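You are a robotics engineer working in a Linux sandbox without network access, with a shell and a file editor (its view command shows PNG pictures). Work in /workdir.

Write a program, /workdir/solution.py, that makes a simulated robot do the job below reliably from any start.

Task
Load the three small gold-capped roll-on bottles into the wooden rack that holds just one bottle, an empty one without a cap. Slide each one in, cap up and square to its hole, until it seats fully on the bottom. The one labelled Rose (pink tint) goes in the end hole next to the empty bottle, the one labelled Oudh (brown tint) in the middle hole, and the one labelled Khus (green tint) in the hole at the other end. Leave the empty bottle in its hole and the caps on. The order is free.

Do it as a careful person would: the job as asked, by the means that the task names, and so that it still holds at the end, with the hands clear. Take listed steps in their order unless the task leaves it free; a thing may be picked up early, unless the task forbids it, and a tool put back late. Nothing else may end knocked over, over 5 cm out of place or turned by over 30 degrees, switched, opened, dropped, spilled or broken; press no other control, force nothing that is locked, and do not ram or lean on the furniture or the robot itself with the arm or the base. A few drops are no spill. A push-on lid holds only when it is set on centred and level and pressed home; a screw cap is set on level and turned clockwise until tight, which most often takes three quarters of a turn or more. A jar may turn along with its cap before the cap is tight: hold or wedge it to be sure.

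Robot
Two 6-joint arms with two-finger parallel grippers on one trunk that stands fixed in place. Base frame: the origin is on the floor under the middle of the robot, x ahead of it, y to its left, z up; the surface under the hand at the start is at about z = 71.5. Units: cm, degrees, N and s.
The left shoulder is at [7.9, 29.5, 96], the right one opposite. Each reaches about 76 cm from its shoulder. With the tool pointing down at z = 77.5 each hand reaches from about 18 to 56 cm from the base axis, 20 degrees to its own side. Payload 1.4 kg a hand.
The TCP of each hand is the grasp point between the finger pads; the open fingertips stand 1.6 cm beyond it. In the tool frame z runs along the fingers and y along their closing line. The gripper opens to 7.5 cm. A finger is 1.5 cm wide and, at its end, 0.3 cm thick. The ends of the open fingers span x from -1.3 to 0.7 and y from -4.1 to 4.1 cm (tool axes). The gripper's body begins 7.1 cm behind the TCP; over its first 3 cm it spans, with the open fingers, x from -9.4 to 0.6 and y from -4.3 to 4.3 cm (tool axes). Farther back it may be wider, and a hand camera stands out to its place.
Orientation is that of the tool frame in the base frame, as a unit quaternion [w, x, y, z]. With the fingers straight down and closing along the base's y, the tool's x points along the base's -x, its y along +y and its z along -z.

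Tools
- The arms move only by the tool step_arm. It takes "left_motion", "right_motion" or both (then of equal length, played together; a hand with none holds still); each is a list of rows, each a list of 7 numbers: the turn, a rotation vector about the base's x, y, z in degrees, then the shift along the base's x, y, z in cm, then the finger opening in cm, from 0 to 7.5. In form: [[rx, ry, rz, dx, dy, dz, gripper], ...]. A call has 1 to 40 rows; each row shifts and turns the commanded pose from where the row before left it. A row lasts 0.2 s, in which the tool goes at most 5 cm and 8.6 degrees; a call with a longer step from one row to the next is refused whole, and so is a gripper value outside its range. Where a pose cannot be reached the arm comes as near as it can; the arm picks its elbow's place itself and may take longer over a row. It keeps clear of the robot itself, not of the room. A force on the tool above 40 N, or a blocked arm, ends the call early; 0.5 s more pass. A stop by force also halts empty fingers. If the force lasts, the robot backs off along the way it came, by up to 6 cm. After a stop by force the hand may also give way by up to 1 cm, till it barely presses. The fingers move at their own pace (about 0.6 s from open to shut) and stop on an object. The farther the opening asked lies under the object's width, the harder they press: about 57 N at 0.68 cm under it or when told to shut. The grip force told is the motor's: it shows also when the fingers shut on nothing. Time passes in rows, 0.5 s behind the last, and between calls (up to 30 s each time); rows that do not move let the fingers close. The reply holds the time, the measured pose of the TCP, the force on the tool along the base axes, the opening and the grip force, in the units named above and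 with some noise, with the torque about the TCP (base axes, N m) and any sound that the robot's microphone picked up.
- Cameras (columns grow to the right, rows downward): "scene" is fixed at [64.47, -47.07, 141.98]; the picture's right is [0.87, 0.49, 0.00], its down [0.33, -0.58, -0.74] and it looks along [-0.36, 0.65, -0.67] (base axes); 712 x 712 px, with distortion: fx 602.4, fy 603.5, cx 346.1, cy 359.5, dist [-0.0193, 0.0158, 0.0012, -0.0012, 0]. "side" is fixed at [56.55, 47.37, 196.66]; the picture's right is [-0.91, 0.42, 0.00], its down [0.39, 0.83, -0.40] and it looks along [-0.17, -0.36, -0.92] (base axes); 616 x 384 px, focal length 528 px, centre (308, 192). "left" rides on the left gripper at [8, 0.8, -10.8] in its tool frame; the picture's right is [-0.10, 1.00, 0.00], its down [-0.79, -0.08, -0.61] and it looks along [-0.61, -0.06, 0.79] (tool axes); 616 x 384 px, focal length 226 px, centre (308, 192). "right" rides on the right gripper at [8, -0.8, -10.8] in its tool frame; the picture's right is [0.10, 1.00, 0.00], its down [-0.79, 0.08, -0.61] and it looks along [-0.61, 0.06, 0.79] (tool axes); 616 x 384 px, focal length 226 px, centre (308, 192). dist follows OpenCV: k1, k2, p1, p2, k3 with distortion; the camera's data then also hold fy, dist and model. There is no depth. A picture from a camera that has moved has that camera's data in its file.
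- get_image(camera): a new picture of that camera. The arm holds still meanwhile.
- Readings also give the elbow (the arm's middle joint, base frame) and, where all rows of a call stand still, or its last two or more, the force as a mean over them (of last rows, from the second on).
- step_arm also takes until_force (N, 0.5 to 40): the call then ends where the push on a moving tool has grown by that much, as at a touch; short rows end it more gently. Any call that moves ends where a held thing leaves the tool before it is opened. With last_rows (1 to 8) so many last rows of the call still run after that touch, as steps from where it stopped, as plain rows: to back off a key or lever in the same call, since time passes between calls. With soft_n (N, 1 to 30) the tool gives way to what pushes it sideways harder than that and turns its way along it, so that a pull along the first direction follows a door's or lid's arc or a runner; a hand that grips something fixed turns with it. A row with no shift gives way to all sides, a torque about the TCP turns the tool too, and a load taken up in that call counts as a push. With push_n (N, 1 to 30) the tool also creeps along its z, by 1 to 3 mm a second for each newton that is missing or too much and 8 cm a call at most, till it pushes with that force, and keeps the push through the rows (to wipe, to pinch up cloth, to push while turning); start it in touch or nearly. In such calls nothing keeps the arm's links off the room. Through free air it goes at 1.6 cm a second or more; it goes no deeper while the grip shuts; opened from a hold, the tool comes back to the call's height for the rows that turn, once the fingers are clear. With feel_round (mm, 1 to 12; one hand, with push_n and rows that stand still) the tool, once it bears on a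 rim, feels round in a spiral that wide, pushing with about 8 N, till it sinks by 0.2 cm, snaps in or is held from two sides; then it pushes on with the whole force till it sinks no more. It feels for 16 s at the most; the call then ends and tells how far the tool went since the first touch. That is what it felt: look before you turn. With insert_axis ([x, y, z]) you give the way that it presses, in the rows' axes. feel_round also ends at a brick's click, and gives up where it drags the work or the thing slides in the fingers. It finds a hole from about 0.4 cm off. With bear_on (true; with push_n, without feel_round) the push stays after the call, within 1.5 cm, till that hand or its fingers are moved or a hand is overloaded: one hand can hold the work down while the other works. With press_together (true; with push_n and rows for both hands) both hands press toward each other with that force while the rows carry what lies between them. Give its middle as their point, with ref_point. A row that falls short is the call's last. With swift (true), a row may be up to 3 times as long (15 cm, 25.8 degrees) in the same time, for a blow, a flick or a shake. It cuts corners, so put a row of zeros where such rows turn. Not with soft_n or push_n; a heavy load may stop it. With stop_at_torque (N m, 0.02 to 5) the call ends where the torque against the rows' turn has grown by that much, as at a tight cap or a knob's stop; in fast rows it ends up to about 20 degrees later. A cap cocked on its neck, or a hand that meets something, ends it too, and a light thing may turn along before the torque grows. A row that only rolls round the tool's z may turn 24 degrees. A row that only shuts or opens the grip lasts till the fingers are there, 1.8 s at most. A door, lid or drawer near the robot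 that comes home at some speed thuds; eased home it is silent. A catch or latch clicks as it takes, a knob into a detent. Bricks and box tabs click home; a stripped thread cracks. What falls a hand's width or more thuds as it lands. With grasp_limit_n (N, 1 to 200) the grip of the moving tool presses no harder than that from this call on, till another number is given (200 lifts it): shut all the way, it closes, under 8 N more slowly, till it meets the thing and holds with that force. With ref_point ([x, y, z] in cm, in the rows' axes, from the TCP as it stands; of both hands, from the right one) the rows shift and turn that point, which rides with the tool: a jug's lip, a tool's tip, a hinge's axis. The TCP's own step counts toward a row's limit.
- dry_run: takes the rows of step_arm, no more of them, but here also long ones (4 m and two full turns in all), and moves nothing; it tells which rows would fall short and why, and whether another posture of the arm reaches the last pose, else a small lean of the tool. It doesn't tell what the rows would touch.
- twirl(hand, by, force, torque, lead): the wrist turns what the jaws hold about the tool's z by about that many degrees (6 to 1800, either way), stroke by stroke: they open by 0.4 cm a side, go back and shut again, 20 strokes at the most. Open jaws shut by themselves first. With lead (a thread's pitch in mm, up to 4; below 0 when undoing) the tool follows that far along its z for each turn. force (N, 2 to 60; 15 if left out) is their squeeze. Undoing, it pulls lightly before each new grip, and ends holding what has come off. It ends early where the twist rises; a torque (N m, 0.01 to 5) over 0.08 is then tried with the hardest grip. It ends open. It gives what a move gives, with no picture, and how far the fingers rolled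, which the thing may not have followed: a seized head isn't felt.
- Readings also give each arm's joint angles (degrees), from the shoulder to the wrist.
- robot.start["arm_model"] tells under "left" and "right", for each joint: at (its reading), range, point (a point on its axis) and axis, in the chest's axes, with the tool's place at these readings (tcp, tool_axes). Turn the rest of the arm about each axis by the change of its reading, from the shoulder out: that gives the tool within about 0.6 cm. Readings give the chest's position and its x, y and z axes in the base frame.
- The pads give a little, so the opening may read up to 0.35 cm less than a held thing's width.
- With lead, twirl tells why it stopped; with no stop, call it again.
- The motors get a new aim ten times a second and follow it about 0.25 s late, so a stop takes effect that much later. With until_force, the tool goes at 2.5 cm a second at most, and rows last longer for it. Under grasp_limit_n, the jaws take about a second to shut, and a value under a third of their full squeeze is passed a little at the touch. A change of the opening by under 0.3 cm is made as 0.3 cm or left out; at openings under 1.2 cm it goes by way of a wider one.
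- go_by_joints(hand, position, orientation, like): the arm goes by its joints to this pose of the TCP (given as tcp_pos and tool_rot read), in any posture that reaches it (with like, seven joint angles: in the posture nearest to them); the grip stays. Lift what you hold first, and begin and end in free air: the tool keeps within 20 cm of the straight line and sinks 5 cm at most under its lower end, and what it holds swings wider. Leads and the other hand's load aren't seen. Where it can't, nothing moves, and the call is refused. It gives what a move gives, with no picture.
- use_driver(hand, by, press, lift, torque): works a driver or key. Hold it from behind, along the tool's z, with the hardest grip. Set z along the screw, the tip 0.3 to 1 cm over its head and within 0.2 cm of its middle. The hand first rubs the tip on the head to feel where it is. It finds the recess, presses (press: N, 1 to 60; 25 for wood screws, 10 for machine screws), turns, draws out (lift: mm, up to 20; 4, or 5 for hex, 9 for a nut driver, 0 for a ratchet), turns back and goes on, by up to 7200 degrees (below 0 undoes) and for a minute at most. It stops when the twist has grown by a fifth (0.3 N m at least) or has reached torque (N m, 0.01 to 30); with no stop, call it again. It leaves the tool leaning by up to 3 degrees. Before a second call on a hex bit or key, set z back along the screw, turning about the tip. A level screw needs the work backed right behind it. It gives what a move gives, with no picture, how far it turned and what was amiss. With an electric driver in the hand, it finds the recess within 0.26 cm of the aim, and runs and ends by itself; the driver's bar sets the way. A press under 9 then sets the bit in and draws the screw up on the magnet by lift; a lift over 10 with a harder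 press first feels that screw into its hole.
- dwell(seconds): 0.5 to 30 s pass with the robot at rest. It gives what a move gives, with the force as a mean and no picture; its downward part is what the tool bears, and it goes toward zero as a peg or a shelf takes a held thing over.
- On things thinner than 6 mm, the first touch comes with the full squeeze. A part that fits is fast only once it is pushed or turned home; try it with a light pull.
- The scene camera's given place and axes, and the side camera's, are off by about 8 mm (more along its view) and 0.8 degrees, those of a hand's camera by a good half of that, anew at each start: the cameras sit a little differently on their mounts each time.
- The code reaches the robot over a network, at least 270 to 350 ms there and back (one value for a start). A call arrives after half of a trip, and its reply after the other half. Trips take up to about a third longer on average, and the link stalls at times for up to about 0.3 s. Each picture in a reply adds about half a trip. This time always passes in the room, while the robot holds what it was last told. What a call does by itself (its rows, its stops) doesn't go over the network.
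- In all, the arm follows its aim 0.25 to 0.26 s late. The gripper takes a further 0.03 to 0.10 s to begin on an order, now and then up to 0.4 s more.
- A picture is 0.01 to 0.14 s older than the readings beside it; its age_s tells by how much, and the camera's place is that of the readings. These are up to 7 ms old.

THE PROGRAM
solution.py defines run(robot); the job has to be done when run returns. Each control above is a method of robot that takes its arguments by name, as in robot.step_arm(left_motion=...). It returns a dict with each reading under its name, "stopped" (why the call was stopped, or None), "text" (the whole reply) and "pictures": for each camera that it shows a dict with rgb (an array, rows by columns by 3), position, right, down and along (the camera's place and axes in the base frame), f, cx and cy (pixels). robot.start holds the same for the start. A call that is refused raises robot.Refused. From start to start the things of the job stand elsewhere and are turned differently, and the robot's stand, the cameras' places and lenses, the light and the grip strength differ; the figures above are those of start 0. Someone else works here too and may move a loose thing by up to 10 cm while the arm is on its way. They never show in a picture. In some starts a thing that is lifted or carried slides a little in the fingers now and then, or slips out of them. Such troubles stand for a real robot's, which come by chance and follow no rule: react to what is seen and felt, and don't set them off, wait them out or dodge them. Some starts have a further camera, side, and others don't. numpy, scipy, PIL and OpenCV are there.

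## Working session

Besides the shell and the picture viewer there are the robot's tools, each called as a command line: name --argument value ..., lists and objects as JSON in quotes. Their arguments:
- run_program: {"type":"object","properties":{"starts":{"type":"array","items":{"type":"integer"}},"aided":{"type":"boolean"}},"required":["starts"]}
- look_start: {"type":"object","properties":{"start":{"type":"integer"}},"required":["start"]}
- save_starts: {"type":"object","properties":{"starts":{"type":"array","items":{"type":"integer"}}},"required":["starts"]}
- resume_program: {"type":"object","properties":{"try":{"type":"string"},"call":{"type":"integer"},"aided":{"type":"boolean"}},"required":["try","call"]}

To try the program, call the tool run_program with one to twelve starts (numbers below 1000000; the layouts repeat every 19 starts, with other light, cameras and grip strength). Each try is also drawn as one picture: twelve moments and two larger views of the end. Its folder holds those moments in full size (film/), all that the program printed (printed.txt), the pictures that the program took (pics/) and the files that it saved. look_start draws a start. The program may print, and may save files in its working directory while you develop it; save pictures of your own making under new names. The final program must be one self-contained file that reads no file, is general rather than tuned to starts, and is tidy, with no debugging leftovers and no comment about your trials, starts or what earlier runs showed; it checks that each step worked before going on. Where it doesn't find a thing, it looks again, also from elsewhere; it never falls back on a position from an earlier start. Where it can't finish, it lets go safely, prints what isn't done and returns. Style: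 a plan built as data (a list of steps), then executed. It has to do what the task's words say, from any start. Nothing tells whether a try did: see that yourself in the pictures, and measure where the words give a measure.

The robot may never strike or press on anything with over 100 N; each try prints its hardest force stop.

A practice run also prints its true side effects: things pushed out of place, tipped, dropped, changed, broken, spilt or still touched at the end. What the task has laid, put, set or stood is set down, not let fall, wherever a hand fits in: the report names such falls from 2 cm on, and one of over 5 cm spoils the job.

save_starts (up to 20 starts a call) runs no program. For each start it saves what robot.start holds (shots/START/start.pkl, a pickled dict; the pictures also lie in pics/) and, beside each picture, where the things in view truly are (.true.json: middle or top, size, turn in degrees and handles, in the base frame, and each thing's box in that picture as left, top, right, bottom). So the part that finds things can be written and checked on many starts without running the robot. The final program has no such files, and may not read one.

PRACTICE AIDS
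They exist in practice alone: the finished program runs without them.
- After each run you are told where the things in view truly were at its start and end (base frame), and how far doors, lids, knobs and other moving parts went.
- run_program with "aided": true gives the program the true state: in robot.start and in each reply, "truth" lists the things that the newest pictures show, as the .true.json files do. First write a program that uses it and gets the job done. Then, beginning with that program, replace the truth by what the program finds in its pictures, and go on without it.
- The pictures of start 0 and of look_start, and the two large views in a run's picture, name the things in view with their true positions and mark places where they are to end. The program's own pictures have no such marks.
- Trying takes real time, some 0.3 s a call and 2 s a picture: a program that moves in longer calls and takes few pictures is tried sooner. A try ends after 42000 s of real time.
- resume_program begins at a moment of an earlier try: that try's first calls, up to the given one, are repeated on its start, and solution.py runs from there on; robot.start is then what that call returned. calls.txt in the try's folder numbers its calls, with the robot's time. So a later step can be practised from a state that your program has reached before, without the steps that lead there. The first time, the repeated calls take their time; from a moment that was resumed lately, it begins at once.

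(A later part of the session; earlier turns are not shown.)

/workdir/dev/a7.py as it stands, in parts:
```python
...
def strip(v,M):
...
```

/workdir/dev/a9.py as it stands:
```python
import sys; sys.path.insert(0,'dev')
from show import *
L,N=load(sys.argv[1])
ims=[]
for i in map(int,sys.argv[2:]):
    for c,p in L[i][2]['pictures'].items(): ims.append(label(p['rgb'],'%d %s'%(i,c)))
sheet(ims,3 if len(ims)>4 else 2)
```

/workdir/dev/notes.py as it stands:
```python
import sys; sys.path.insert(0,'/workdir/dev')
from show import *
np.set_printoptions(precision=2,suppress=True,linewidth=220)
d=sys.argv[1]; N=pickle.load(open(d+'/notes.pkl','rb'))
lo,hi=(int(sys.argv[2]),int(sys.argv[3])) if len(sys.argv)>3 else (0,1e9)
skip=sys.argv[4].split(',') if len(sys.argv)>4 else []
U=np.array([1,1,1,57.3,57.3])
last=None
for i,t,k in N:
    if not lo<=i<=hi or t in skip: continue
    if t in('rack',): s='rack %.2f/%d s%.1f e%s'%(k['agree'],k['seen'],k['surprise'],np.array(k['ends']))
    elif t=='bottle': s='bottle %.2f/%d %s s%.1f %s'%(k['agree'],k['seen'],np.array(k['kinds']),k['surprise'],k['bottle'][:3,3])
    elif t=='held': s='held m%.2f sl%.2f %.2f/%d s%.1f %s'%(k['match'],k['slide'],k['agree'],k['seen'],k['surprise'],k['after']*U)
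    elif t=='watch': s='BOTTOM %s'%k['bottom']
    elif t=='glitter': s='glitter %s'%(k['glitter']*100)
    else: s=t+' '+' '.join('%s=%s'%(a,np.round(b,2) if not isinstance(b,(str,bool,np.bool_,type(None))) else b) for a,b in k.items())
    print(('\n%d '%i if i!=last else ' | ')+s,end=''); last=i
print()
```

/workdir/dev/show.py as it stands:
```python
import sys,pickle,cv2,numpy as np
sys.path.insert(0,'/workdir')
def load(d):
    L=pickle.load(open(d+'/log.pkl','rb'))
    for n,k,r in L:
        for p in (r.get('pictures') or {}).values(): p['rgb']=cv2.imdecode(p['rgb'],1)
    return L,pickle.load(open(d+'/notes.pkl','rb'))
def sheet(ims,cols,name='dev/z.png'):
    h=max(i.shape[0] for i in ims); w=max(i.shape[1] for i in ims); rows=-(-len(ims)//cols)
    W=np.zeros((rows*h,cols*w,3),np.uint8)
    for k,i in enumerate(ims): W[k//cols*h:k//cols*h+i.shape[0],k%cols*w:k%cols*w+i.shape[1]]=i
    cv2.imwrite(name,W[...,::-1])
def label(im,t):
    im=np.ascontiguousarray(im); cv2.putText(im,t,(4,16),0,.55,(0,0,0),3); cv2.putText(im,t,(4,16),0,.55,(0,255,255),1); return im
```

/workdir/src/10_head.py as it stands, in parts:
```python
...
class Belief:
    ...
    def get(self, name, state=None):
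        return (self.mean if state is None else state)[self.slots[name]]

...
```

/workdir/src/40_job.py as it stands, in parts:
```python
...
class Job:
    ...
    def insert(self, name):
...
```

View /workdir/runs/017_start99/film.png

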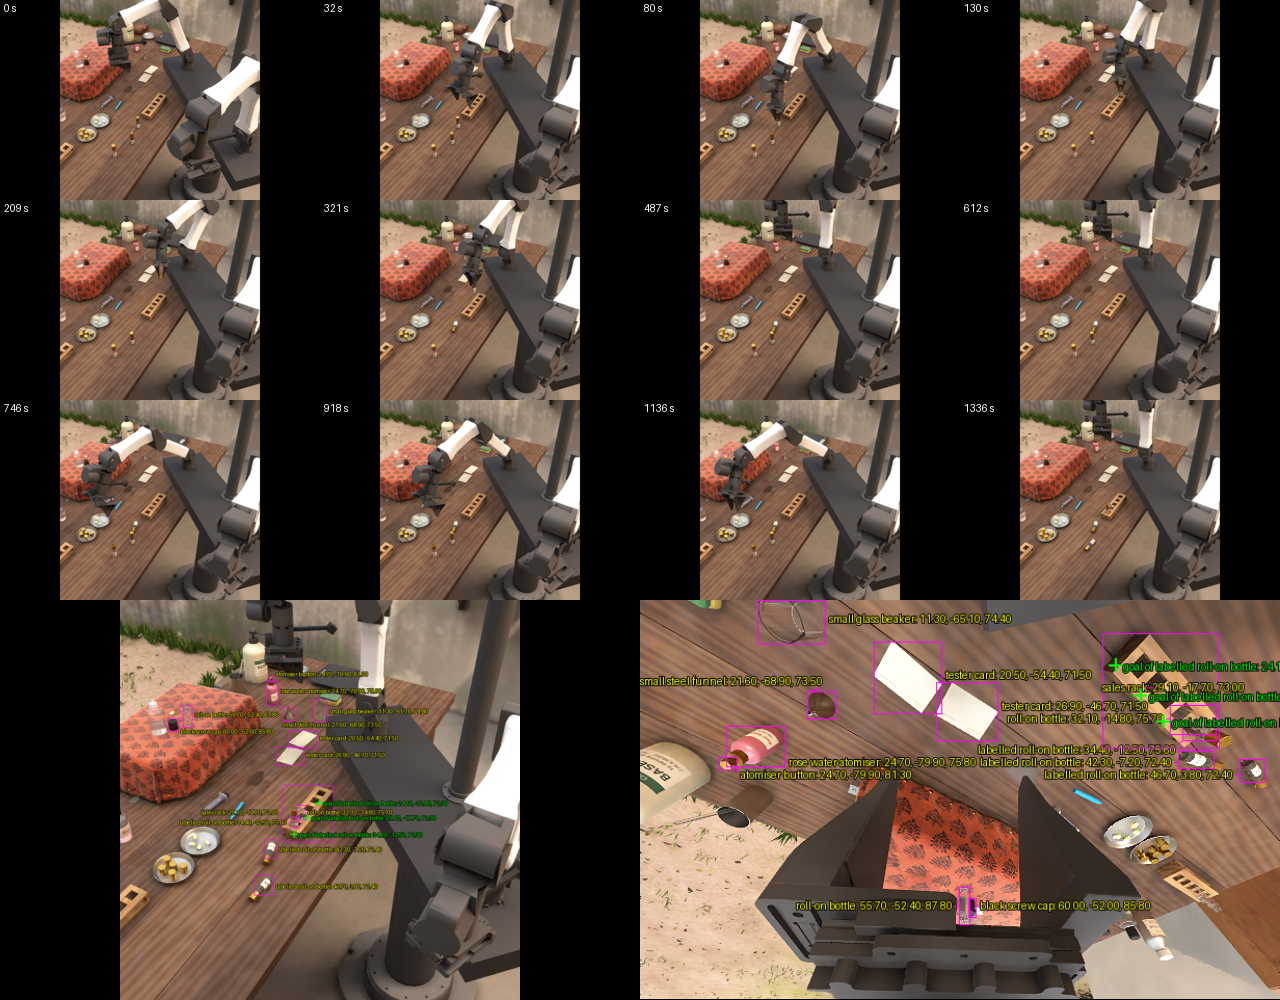

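```bash
cd /workdir && python3 dev/notes.py runs/017_start99 131 330 | grep -v "^$" | sed -E 's/guess score.*//; s/ \| bottle .*//' | cut -c1-215 | head -70; python3 dev/a9.py runs/017_start99 111 113 115 118
```

```text
132 held m0.89 sl-0.05 0.59/34 s2.7 [-0.13 -0.05  5.19 29.28  0.38] | rack 0.88/194 s2.1 e[1. 1.] | BOTTOM [-0.38 -0.1   0.48]
134 held m0.89 sl0.00 0.53/34 s3.0 [-0.12 -0.04  5.19 29.22  0.44] | rack 0.88/196 s2.0 e[1. 1.] | BOTTOM [ 0.03 -0.18  0.43]
136 held m0.90 sl0.00 0.59/34 s2.9 [-0.11 -0.05  5.18 29.16  0.51] | rack 0.89/195 s1.5 e[1. 1.] | BOTTOM [-0.14 -0.07  0.38]
138 held m0.88 sl-0.10 0.29/34 s3.1 [-0.11 -0.04  5.14 29.24  0.47] | rack 0.83/193 s2.2 e[1. 1.] | BOTTOM [0.36 0.31 0.11]
140 slid match=0.82 slide=-0.3 swing=0.0 | held m0.82 sl-0.30 0.45/31 s2.4 [-0.09 -0.03  4.85 29.41  0.51] | rack 0.85/207 s3.8 e[1. 1.] | BOTTOM [0.71 1.47 0.14] | on the rim 
142 held m0.83 sl0.00 0.42/31 s2.4 [-0.08 -0.02  4.85 29.61  0.51] | rack 0.83/203 s2.7 e[1.  0.5] | BOTTOM [-0.28 -0.24  1.85]
144 held m0.83 sl0.00 0.35/31 s2.2 [-0.07 -0.01  4.86 29.69  0.51] | rack 0.84/192 s3.3 e[1.  0.6] | BOTTOM [ 0.12 -0.36  1.1 ]
146 held m0.82 sl0.00 0.42/31 s2.2 [-0.08 -0.01  4.86 29.77  0.47] | rack 0.87/194 s2.8 e[1. 1.] | BOTTOM [-0.36 -0.13  0.44]
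148 held m0.83 sl0.00 0.42/31 s2.1 [-0.08 -0.01  4.86 29.89  0.49] | rack 0.87/196 s1.3 e[1. 1.] | BOTTOM [ 0.07 -0.07  0.53]
150 held m0.82 sl0.00 0.35/31 s2.2 [-0.08 -0.    4.86 30.    0.47] | rack 0.85/189 s1.9 e[1. 1.] | BOTTOM [-0.05 -0.32  0.44]
152 held m0.83 sl0.00 0.35/31 s2.4 [-0.08 -0.    4.86 30.01  0.46] | rack 0.85/192 s1.7 e[1. 1.] | BOTTOM [-0.2  -0.15  0.42]
154 held m0.72 sl-0.05 0.31/32 s2.4 [-0.08 -0.    4.86 29.92  0.4 ] | rack 0.85/199 s2.0 e[1. 1.] | BOTTOM [0.25 0.79 0.05]
156 held m0.66 sl-0.05 0.34/32 s2.9 [-0.1  -0.    4.81 29.93  0.45] | rack 0.84/203 s3.0 e[1. 1.] | BOTTOM [ 0.35  1.1  -0.08] | on the rim 
158 held m0.65 sl-0.05 0.34/32 s2.9 [-0.1   0.    4.82 29.95  0.4 ] | rack 0.79/199 s3.4 e[1.  0.5] | BOTTOM [-0.09 -0.31  1.61]
160 held m0.65 sl-0.05 0.29/31 s2.8 [-0.11 -0.    4.81 29.91  0.39] | rack 0.83/192 s3.6 e[1.  0.8] | BOTTOM [ 0.24 -0.28  1.07]
162 held m0.65 sl-0.05 0.28/32 s3.1 [-0.1   0.02  4.83 29.96  0.34] | rack 0.87/199 s3.1 e[1. 1.] | BOTTOM [0.02 0.05 0.8 ]
164 held m0.65 sl-0.05 0.31/32 s2.8 [-0.11  0.01  4.82 29.97  0.35] | rack 0.84/195 s2.6 e[1. 1.] | BOTTOM [-0.16 -0.17  0.72]
166 held m0.65 sl-0.05 0.38/32 s2.8 [-0.1   0.02  4.83 29.95  0.38] | rack 0.84/197 s1.7 e[1. 1.] | BOTTOM [-0.05 -0.23  0.79]
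168 held m0.65 sl-0.05 0.28/32 s2.9 [-0.1   0.01  4.82 29.98  0.42] | rack 0.86/201 s1.6 e[1. 1.] | BOTTOM [-0.08 -0.07  0.81]
170 held m0.60 sl-0.05 0.35/31 s2.7 [-0.08 -0.02  4.84 29.96  0.47] | rack 0.82/187 s1.6 e[1. 1.] | BOTTOM [ 0.26  0.24 -0.4 ]
172 held m0.55 sl0.00 0.41/32 s3.0 [-0.09  0.04  4.87 29.9   0.24] | rack 0.84/190 s1.5 e[1. 1.] | BOTTOM [ 0.38  0.57 -0.62]
174 slid match=0.49 slide=0.35 swing=0.0 | held m0.49 sl0.35 0.33/21 s1.6 [-0.1   0.03  5.24 29.86  0.25] | trouble text=it does not show in the fingers
181 slid match=0.51 slide=0.35 swing=0.0 | held m0.51 sl0.35 0.32/34 s2.5 [-0.05  0.03  5.26 30.07  0.11] | rack 0.92/220 s1.7 e[1. 1.] | BOTTOM [-1.35 -2.99  7.88]
184 held m0.50 sl0.00 0.32/34 s2.7 [-0.03  0.03  5.21 30.41  0.18] | rack 0.83/203 s1.4 e[1.  0.5] | BOTTOM [-0.08 -0.18  1.59]
186 held m0.52 sl0.00 0.41/32 s2.8 [-0.02  0.04  5.17 30.53  0.24] | rack 0.83/198 s2.5 e[1.  0.5] | BOTTOM [-0.52 -0.4   0.87]
188 held m0.52 sl0.05 0.44/32 s2.6 [-0.01  0.04  5.17 30.72  0.21] | rack 0.84/194 s2.1 e[1.   0.83] | BOTTOM [-0.34 -0.29  0.43]
190 held m0.52 sl0.05 0.34/32 s2.7 [-0.02  0.04  5.18 30.87  0.19] | rack 0.86/200 s1.6 e[1. 1.] | BOTTOM [-0.05 -0.11  0.44]
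192 held m0.50 sl0.05 0.47/32 s2.4 [-0.01  0.04  5.21 30.75  0.03] | rack 0.80/186 s1.4 e[1. 1.] | BOTTOM [-0.17 -0.22 -0.72]
194 held m0.50 sl-0.00 0.43/21 s1.6 [-0.    0.04  5.2  30.74 -0.03] | rack 0.80/158 s1.4 e[0.83] | BOTTOM [ 0.09 -0.25 -2.17]
196 held m0.49 sl0.00 0.37/19 s1.3 [-0.01  0.04  5.21 30.74 -0.08] | trouble text=it does not show in the fingers
203 held m0.50 sl0.05 0.33/33 s2.5 [-0.01  0.03  5.21 30.74  0.02] | trouble text=it does not show in the fingers
207 held m0.49 sl0.00 0.42/33 s2.7 [-0.01  0.04  5.21 30.78 -0.02]
253 grasp text=Oudh: right hand, tilt 30, heading 39
255 rack 0.00/0 s0.0 e[]
257 rack 0.00/0 s0.0 e[]
259 rack 0.00/0 s0.0 e[]
261 bottle 0.79/42 [0.5  1.   0.79 1.   0.7 ] s2.8 [47.07  3.05 71.43]
263 held m0.99 sl0.00 0.83/41 s2.5 [ 0.12 -0.    5.71 29.96 -0.07]
269 held m0.92 sl0.05 0.66/41 s3.6 [ 0.15 -0.02  5.74 30.05 -0.05] | rack 0.83/168 s1.8 e[0.5] | BOTTOM [-2.95 -2.82  8.61]
272 held m0.93 sl0.00 0.76/41 s2.9 [ 0.16 -0.01  5.74 30.11 -0.08] | rack 0.83/161 s1.8 e[0.75] | BOTTOM [-0.28 -0.46  1.57]
274 held m0.93 sl0.00 0.76/41 s2.7 [ 0.16 -0.01  5.75 30.15  0.  ] | rack 0.83/155 s2.0 e[0.5] | BOTTOM [-0.41 -0.17  0.9 ]
276 held m0.93 sl0.00 0.76/41 s2.6 [ 0.16 -0.01  5.75 30.17  0.08] | rack 0.79/158 s1.8 e[] | search rack agree=[0.79 0.8  0.67] seen=[158 139 175] surprise=1.77 | BOTTOM [-0.4  -0.16  0.36]
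278 held m0.94 sl0.00 0.73/41 s2.8 [ 0.17 -0.01  5.74 30.19  0.11] | rack 0.79/155 s2.1 e[0.5] | BOTTOM [0.18 0.03 0.7 ]
280 held m0.94 sl0.00 0.78/41 s2.7 [ 0.17 -0.01  5.74 30.23  0.15] | rack 0.79/155 s1.8 e[0.5] | BOTTOM [-0.04 -0.04  0.68]
282 held m0.91 sl0.00 0.59/41 s3.1 [ 0.17 -0.01  5.74 30.32  0.17] | rack 0.77/150 s1.8 e[] | search rack agree=[0.81 0.81 0.77] seen=[133 103 150] surprise=1.68 | BOTTOM [ 2.43  2.52 -0.74] | trouble text=the rack 
292 held m0.87 sl0.00 0.63/41 s3.0 [ 0.17 -0.02  5.73 30.43  0.26] | rack 0.73/176 s2.6 e[0.] | search rack agree=[0.73 0.72 0.58] seen=[215 176 215] surprise=2.35 | BOTTOM [-5.08 -6.11  8.43] | trouble text=the rac
300 slid match=0.88 slide=0.25 swing=0.0 | held m0.88 sl0.25 0.77/43 s3.4 [ 0.29 -0.03  5.88 30.75  0.34] | rack 0.83/177 s2.3 e[0.5] | BOTTOM [-3.39 -3.43  8.21]
303 held m0.95 sl0.00 0.72/43 s2.9 [ 0.3  -0.02  5.87 30.74  0.39] | rack 0.79/160 s1.7 e[0.75] | BOTTOM [-0.15 -0.18  1.64]
305 held m0.94 sl0.00 0.63/43 s3.1 [ 0.31 -0.01  5.88 30.77  0.38] | rack 0.78/158 s1.5 e[0.5] | BOTTOM [-0.75 -0.27  0.72]
307 held m0.94 sl0.00 0.72/43 s3.0 [ 0.31 -0.01  5.88 30.78  0.33] | rack 0.78/152 s2.2 e[] | search rack agree=[0.78 0.77 0.68] seen=[152 131 173] surprise=1.78 | BOTTOM [-0.3  -0.13  0.3 ]
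309 held m0.92 sl0.00 0.77/43 s3.0 [ 0.31 -0.    5.88 30.77  0.27] | rack 0.81/154 s2.0 e[] | search rack agree=[0.81 0.78 0.71] seen=[154 131 172] surprise=1.9 | BOTTOM [-0.02 -0.09  0.49]
311 held m0.90 sl-0.00 0.72/43 s2.7 [ 0.31 -0.    5.88 30.78  0.26] | rack 0.78/150 s2.0 e[] | search rack agree=[0.78 0.81 0.67] seen=[150 134 168] surprise=1.98 | BOTTOM [-0.11 -0.03 -0.82]
313 held m0.87 sl-0.00 0.75/32 s2.4 [ 0.31 -0.    5.88 30.81  0.28] | rack 0.75/143 s2.2 e[] | search rack agree=[0.75 0.81 0.62] seen=[143 130 154] surprise=2.09 | BOTTOM [ 2.46  2.5  -2.23] | trouble text=the rack
323 held m0.98 sl0.00 0.74/43 s2.9 [ 0.32 -0.    5.86 30.8   0.33] | rack 0.75/179 s2.5 e[0.17] | search rack agree=[0.74 0.75 0.59] seen=[218 179 215] surprise=2.36 | BOTTOM [-5.56 -6.5   8.37] | trouble text=the r
327 held m0.89 sl0.00 0.84/43 s2.7 [ 0.32 -0.    5.86 30.81  0.38]
```

View /workdir/dev/z.png

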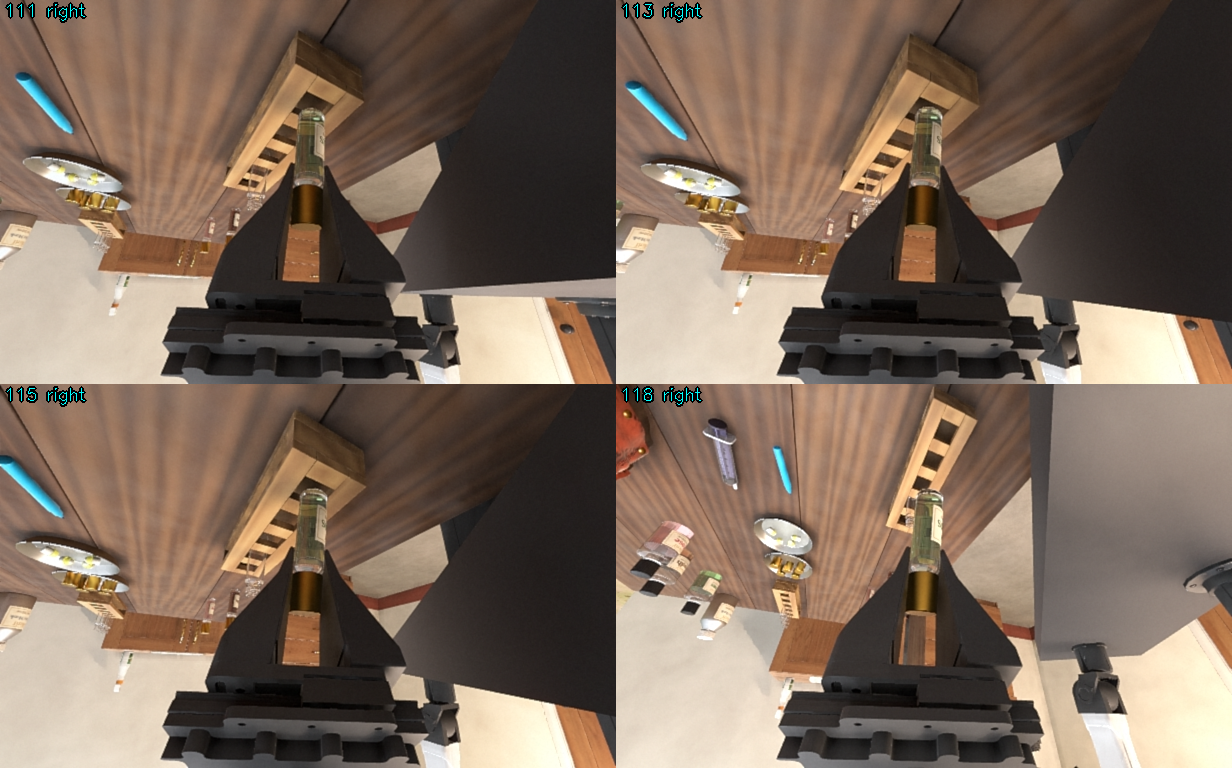

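```bash
cd /workdir && python3 - <<'E'
import sys; sys.path.insert(0,'dev')
from show import *
L,N=load('runs/017_start99')
for i in list(range(204,214))+list(range(636,646)):
    n,k,r=L[i]
    if n=='step_arm':
        h='right_motion' if 'right_motion' in k else 'left_motion'
        m=np.array(k[h]); print(i,h[:5],len(m),np.round(m.sum(0)[:6],1),m[-1,6],'->',r['right_tcp_pos'],r['right_contact_force'],r['right_grip_width'],r['right_joint angles'], [l for l in r['text'].split('\n') if 'sound' in l or 'thud' in l or 'short' in l])
    else: print(i,n,k.get('camera'))
print([i for i,(n,k,r) in enumerate(L) if n=='get_image' and 203<=i<=262], [i for i,(n,k,r) in enumerate(L) if n=='get_image' and 625<=i<=650])
E
python3 dev/notes.py runs/017_start99 560 650 | sed -E 's/\| bottle.*(tint|trouble)/ \1/' | cut -c1-200 | tail -22
```

```text
204 right 2 [-0.1 -0.6 -0.   0.2 -0.   1. ] 0.0 -> [22.98, -25.91, 88.63] [-0.7, 0.8, -2.2] 1.73 [-4.2, -25.6, 0.0, 146.6, 51.4, 57.6, -74.6] []
205 go_by_joints None
206 right 18 [-1.4  2.4 -5.8 17.7 20.1 -9.6] 0.0 -> [40.7, -5.77, 79.41] [0.3, 0.9, 1.4] 1.73 [30.1, 31.7, 0.0, 111.0, 12.2, 69.9, -31.9] []
207 get_image right
208 right 9 [-0.  -0.  -0.3  0.2 -0.1 -3.3] 0.0 -> [40.86, -5.81, 76.11] [-1.0, -0.8, 2.1] 1.73 [30.0, 36.9, 0.0, 111.7, 6.7, 69.9, -31.7] []
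209 right 2 [ 0.3 -0.1  0.1  0.1  0.2  0.5] 0.0 -> [40.81, -5.81, 76.13] [-1.0, -0.8, -1.1] 1.73 [30.0, 36.9, 0.0, 111.7, 6.8, 69.9, -31.7] []
210 right 1 [0. 0. 0. 0. 0. 0.] 3.0 -> [40.82, -5.83, 76.13] [-1.7, -0.8, -0.2] 3.02 [30.0, 36.9, 0.0, 111.7, 6.9, 69.9, -31.7] []
211 right 7 [ 0.2 -0.4  0.   0.2 -0.   4.6] 3.0 -> [40.82, -5.8, 79.95] [0.3, -0.5, -4.8] 3.02 [30.0, 31.5, 0.0, 109.7, 14.5, 69.9, -31.7] []
212 left_ 1 [0. 0. 0. 0. 0. 0.] 3.0 -> [40.86, -5.85, 79.94] [-0.2, 0.0, -3.6] 3.02 [29.9, 31.5, 0.0, 109.7, 14.4, 69.9, -31.7] []
213 right 1 [0. 0. 0. 0. 0. 0.] 3.0 -> [40.87, -5.85, 79.95] [-1.1, -0.2, -2.3] 3.02 [29.9, 31.5, 0.0, 109.7, 14.4, 69.9, -31.7] []
636 get_image right
637 dry_run None
638 dry_run None
639 right 19 [ -0.9  -0.4 -69.1  -5.8 -38.6   0.1] 7.5 -> [29.79, -44.03, 86.42] [-0.1, 1.3, 3.8] 7.51 [-31.8, -3.7, 0.0, 136.1, 25.0, 87.2, -2.9] []
640 get_image right
641 right 21 [  5.2 -12.5  90.4  -8.7  41.2   9.2] 7.5 -> [27.24, -32.76, 89.88] [0.9, -1.6, 0.7] 7.51 [-11.8, -25.3, 0.0, 143.9, 36.2, 82.9, -5.6] ["right hand out of reach, approached as far as the arm can: row 7 (row 7: the arm would meet the robot's body; short by 2.0 cm and 4.0 degrees)"]
642 get_image right
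643 right 25 [ -5.4  12.1 -41.9  32.5 -11.4  -9.6] 7.5 -> [44.28, -49.16, 86.19] [2.0, -1.1, 0.5] 7.21 [-17.6, 66.0, 0.0, 36.1, 90.8, 119.4, 22.9] ["right hand out of reach, approached as far as the arm can: row 23 (row 23: the arm can't take that pose from this posture; short by 1.3 cm and 1.0 degrees)"]
644 right 3 [-0.7 -2.   1.  -0.1 -0.1  2. ] 7.5 -> [44.69, -49.17, 85.97] [-4.0, 1.0, 0.5] 7.48 [-17.6, 66.1, 0.0, 36.0, 89.8, 119.0, 23.5] ['right hand out of reach, approached as far as the arm can: row 2 (row 2: joint 4 at its end (1 is at the shoulder); short by 1.3 cm and 2.0 degrees)']
645 go_by_joints None
[203, 207, 255, 257, 259, 261] [627, 630, 632, 634, 636, 640, 642, 647, 649]
584 guess score=0.3 at=[64.  -7.5 71.5] axis=[0. 0. 1.] | bottle 0.35/63 [0.57 0.14 0.29 0.57 0.5 ] s3.8 [63.47 -7.8  71.46] | bottle 0.38/63 [0.14 0.62 0.36 0.43 0.14] s3.4 [62.51 -8.1  71.45] | bott
586 guess score=0.34 at=[63.  -6.5 71.5] axis=[0. 0. 1.] | bottle 0.33/63 [0.57 0.1  0.14 0.57 0.64] s3.0 [62.72 -6.61 71.45] | bottle 0.30/63 [0.43 0.33 0.14 0.14 0.43] s3.6 [62.42 -6.73 71.45] | bot
588 guess score=0.36 at=[66.25 -9.75 71.5 ] axis=[0. 0. 1.] | bottle 0.30/63 [0.29 0.29 0.14 0.29 0.5 ] s3.0 [66.14 -9.77 71.45] | bottle 0.32/63 [0.29 0.33 0.07 0.71 0.36] s3.4 [65.84 -9.79 71.45] | 
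594 guess score=0.39 at=[ 64.   -11.25  71.5 ] axis=[0. 0. 1.] | bottle 0.24/63 [0.   0.33 0.14 0.71 0.07] s2.8 [ 64.23 -11.11  71.45] | bottle 0.29/63 [0.14 0.57 0.   0.43 0.14] s2.4 [ 63.27 -11.15  
596 guess score=1.03 at=[56.75  8.25 71.5 ] axis=[0. 0. 1.] | bottle 0.84/63 [1.   0.9  0.64 1.   0.79] s3.1 [56.57  8.14 71.45] | bottle 0.83/63 [1.   0.81 0.71 1.   0.79] s3.1 [56.26  7.84 71.45] | 
598 guess score=0.47 at=[ 63.  -11.5  71.5] axis=[0. 0. 1.] | bottle 0.24/63 [0.   0.52 0.   0.14 0.21] s2.5 [ 63.08 -11.31  71.45] | bottle 0.22/63 [0.14 0.33 0.   0.57 0.14] s2.8 [ 62.09 -11.56  71.
602 guess score=0.35 at=[ 65.   -12.75  71.5 ] axis=[0. 0. 1.] | bottle 0.35/63 [0.   0.38 0.36 0.   0.64] s3.3 [ 65.29 -12.63  71.45] | bottle 0.30/63 [0.29 0.33 0.07 0.57 0.36] s3.0 [ 64.09 -12.96  
604 guess score=0.45 at=[41.75 -6.25 71.5 ] axis=[0. 0. 1.] | bottle 0.25/63 [0.   0.29 0.07 0.14 0.57] s3.1 [41.96 -6.46 71.45] | bottle 0.22/63 [0.14 0.33 0.14 0.   0.29] s3.7 [41.28 -7.01 71.45] | 
610 guess score=0.99 at=[47.5  3.5 71.5] axis=[0. 0. 1.] | bottle 0.79/63 [1.   0.86 0.79 1.   0.5 ] s3.5 [47.43  3.42 71.45] | bottle 0.79/63 [1.   0.86 0.79 1.   0.5 ] s3.5 [47.08  3.16 71.45] | bot
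612 guess score=1.01 at=[57.25  8.25 71.5 ] axis=[0. 0. 1.] | bottle 0.86/63 [1.   0.9  0.71 0.86 0.86] s3.3 [56.97  8.09 71.45] | bottle 0.84/63 [1.   0.81 0.71 1.   0.86] s3.2 [56.72  7.91 71.46] | 
614 guess score=0.26 at=[42.   -4.25 71.5 ] axis=[0. 0. 1.] | bottle 0.24/63 [0.29 0.14 0.36 0.   0.36] s3.2 [42.33 -4.44 71.45] | bottle 0.13/63 [0.43 0.19 0.   0.14 0.  ] s2.1 [40.97 -4.53 71.45] | 
616 guess score=0.35 at=[60.5 -8.  71.5] axis=[0. 0. 1.] | bottle 0.37/63 [0.   0.52 0.43 0.57 0.14] s3.6 [60.65 -7.93 71.45] | bottle 0.40/63 [0.29 0.38 0.36 0.57 0.43] s3.8 [59.88 -8.2  71.46] | bot
620 guess score=0.3 at=[63.75 -8.75 71.5 ] axis=[0. 0. 1.] | bottle 0.32/63 [0.14 0.24 0.07 0.29 0.79] s2.9 [63.35 -8.69 71.45] | bottle 0.48/63 [0.14 0.43 0.57 0.29 0.71] s4.0 [63.28 -8.87 71.45] | b
622 guess score=0.45 at=[41.75 -6.5  71.5 ] axis=[0. 0. 1.] | bottle 0.25/63 [0.   0.48 0.14 0.14 0.21] s3.1 [42.03 -6.6  71.45] | bottle 0.27/63 [0.14 0.38 0.14 0.   0.43] s3.2 [41.31 -7.18 71.45] | 
624 guess score=0.33 at=[ 66.25 -10.25  71.5 ] axis=[0. 0. 1.] | bottle 0.29/63 [0.57 0.29 0.07 0.43 0.29] s3.4 [ 66.5  -10.09  71.45] | bottle 0.33/63 [0.71 0.29 0.14 1.   0.07] s3.9 [ 65.78 -10.16  
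630 guess score=0.98 at=[56.75  8.25 71.5 ] axis=[0. 0. 1.] | bottle 0.89/63 [0.86 0.95 0.64 1.   1.  ] s3.0 [56.61  8.13 71.45] | bottle 0.87/63 [0.86 0.9  0.64 1.   1.  ] s3.1 [56.38  7.84 71.45] | 
632 guess score=0.4 at=[ 64.5  -12.25  71.5 ] axis=[0. 0. 1.] | bottle 0.30/61 [0.   0.37 0.43 0.43 0.14] s3.3 [ 64.81 -12.04  71.45] | bottle 0.27/63 [0.14 0.43 0.   0.57 0.21] s3.1 [ 63.27 -12.31  7
634 guess score=0.47 at=[ 64.   -11.25  71.5 ] axis=[0. 0. 1.] | bottle 0.32/63 [0.   0.57 0.14 0.71 0.07] s2.8 [ 64.07 -11.05  71.45] | bottle 0.29/63 [0.14 0.38 0.07 0.86 0.14] s3.0 [ 63.19 -11.4   
636 guess score=0.48 at=[41.5  -5.75 71.5 ] axis=[0. 0. 1.] | bottle 0.27/63 [0.14 0.33 0.21 0.14 0.36] s3.4 [41.76 -5.99 71.45] | bottle 0.27/63 [0.43 0.33 0.   0.43 0.29] s2.9 [40.76 -6.44 71.45] | 
640 guess score=0.18 at=[ 39.75 -49.75  71.5 ] axis=[0. 0. 1.]
643 trouble text=the right arm was stopped: stopped in row 24 (right hand): the force on the tool passed its limit at 58 N (the readings are from after the stop); the commanded pose is now the measure
649 guess score=0.34 at=[64.25 -6.5  71.5 ] axis=[0. 0. 1.] | bottle 0.24/63 [0.29 0.24 0.07 0.14 0.43] s3.7 [64.12 -6.46 71.45] | bottle 0.24/63 [0.14 0.33 0.14 0.14 0.29] s3.6 [63.85 -6.61 71.45] | 
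```

```bash
cd /workdir && python3 - <<'E'
import sys,glob,pickle,re
for d in sorted(glob.glob('runs/01[0-7]_*')):
    try: L=pickle.load(open(d+'/log.pkl','rb'))
    except Exception as e: continue
    for i,(n,k,r) in enumerate(L):
        if n in('step_arm','go_by_joints'):
            odd=[l for l in r['text'].split('\n') if not re.match(r'(t:|left_|right_|chest|left joints|right joints|stops so far)',l) and l.strip()]
            if odd: print(d[5:],i,n,len(k.get('left_motion',k.get('right_motion',[]))),r['stopped'] and 'STOP',odd[0][:170])
E
python3 dev/a9.py runs/017_start99 91 207 255 259
```

```text
011_start0 88 step_arm 1 None heard: thud
011_start0 103 step_arm 1 None heard: thud
011_start3 86 step_arm 1 None heard: thud
011_start6 87 step_arm 1 None heard: thud
017_start99 641 step_arm 21 None right hand out of reach, approached as far as the arm can: row 7 (row 7: the arm would meet the robot's body; short by 2.0 cm and 4.0 degrees)
017_start99 643 step_arm 25 STOP right hand out of reach, approached as far as the arm can: row 23 (row 23: the arm can't take that pose from this posture; short by 1.3 cm and 1.0 degrees)
017_start99 644 step_arm 3 None right hand out of reach, approached as far as the arm can: row 2 (row 2: joint 4 at its end (1 is at the shoulder); short by 1.3 cm and 2.0 degrees)
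```

View /workdir/dev/z.png

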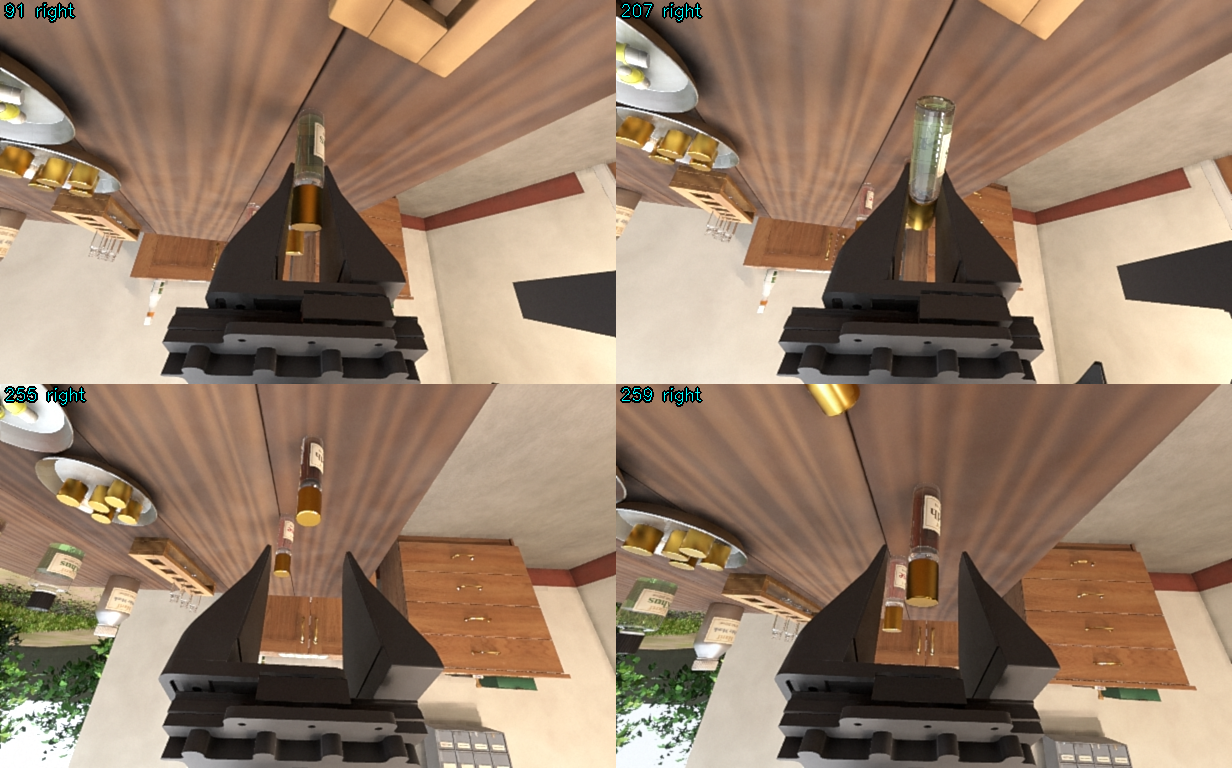

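```bash
cd /workdir && cat > dev/a41.py <<'E'
import sys,glob,pickle,numpy as np
rows=[]
for d in sorted(sum([glob.glob(p) for p in sys.argv[1:]],[])):
    L=pickle.load(open(d+'/log.pkl','rb')); N=pickle.load(open(d+'/notes.pkl','rb'))
    cur=None
    for i,t,k in N:
        if t=='pick miss': cur=None
        if t=='held':
            if cur is None: cur=dict(d=d[5:],i=i,t=[],a=[],m=[],rim=0,f=[],hand=L[i][1]['camera']); rows.append(cur)
            cur['t'].append(np.degrees(k['after'][3])); cur['a'].append(k['agree']); cur['m'].append(k['match'])
            r=L[i-1][2]
            if cur['hand']+'_contact_force' in r: cur['f'].append(r[cur['hand']+'_contact_force'][2])
        if t=='on the rim' and cur: cur['rim']+=1
print(len(rows),'holds; rim>0:',sum(r['rim']>0 for r in rows))
for r in rows:
    sw=max(r['t'])-min(r['t'])
    if sw>2.5 or min(r['a'])<0.55 or min(r['m'])<0.72 or r['hand']=='right' or r['rim']>1:
        print(r['d'],r['i'],r['hand'],'n',len(r['t']),'rim',r['rim'],'swing %.1f'%sw,'agree first %.2f min %.2f'%(r['a'][0],min(r['a'])),'match min %.2f'%min(r['m']),'fmax %.1f'%max(r['f'] or [0]))
print('fmax pct',np.percentile([max(r['f']) for r in rows if r['hand']=='left' and r['f']],[10,50,90,100]))
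E
python3 dev/a41.py 'runs/012_*' 'runs/014_*' 'runs/015_*' 'runs/017_*'
```

```text
123 holds; rim>0: 28
012_start34 131 left n 8 rim 0 swing 0.2 agree first 0.82 min 0.52 match min 0.90 fmax 3.7
012_start37 35 right n 8 rim 0 swing 0.2 agree first 0.84 min 0.76 match min 0.94 fmax 6.3
012_start38 108 left n 29 rim 3 swing 0.6 agree first 0.87 min 0.82 match min 0.89 fmax 5.6
014_start53 108 left n 10 rim 0 swing 0.7 agree first 0.79 min 0.32 match min 0.85 fmax 3.7
015_start77 41 left n 20 rim 2 swing 0.4 agree first 0.89 min 0.81 match min 0.86 fmax 5.2
015_start78 256 left n 27 rim 3 swing 1.3 agree first 0.82 min 0.68 match min 0.86 fmax 6.6
015_start80 235 left n 20 rim 2 swing 0.6 agree first 0.81 min 0.71 match min 0.92 fmax 4.6
015_start83 118 left n 15 rim 1 swing 2.4 agree first 0.82 min 0.42 match min 0.85 fmax 4.9
017_start86 204 left n 24 rim 3 swing 0.4 agree first 0.90 min 0.81 match min 0.93 fmax 6.9
017_start97 74 left n 31 rim 3 swing 0.8 agree first 0.95 min 0.88 match min 0.96 fmax 5.3
017_start99 93 right n 45 rim 2 swing 1.7 agree first 0.82 min 0.28 match min 0.49 fmax 23.4
017_start99 263 right n 18 rim 0 swing 0.8 agree first 0.83 min 0.59 match min 0.87 fmax 6.2
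017_start99 386 right n 6 rim 0 swing 2.3 agree first 0.92 min 0.50 match min 0.93 fmax 0.8
017_start99 887 right n 27 rim 1 swing 0.5 agree first 0.76 min 0.22 match min 0.80 fmax 13.7
017_start99 1006 right n 8 rim 0 swing 0.7 agree first 0.86 min 0.60 match min 0.87 fmax 7.1
fmax pct [3.2 4.1 5.4 6.9]
```

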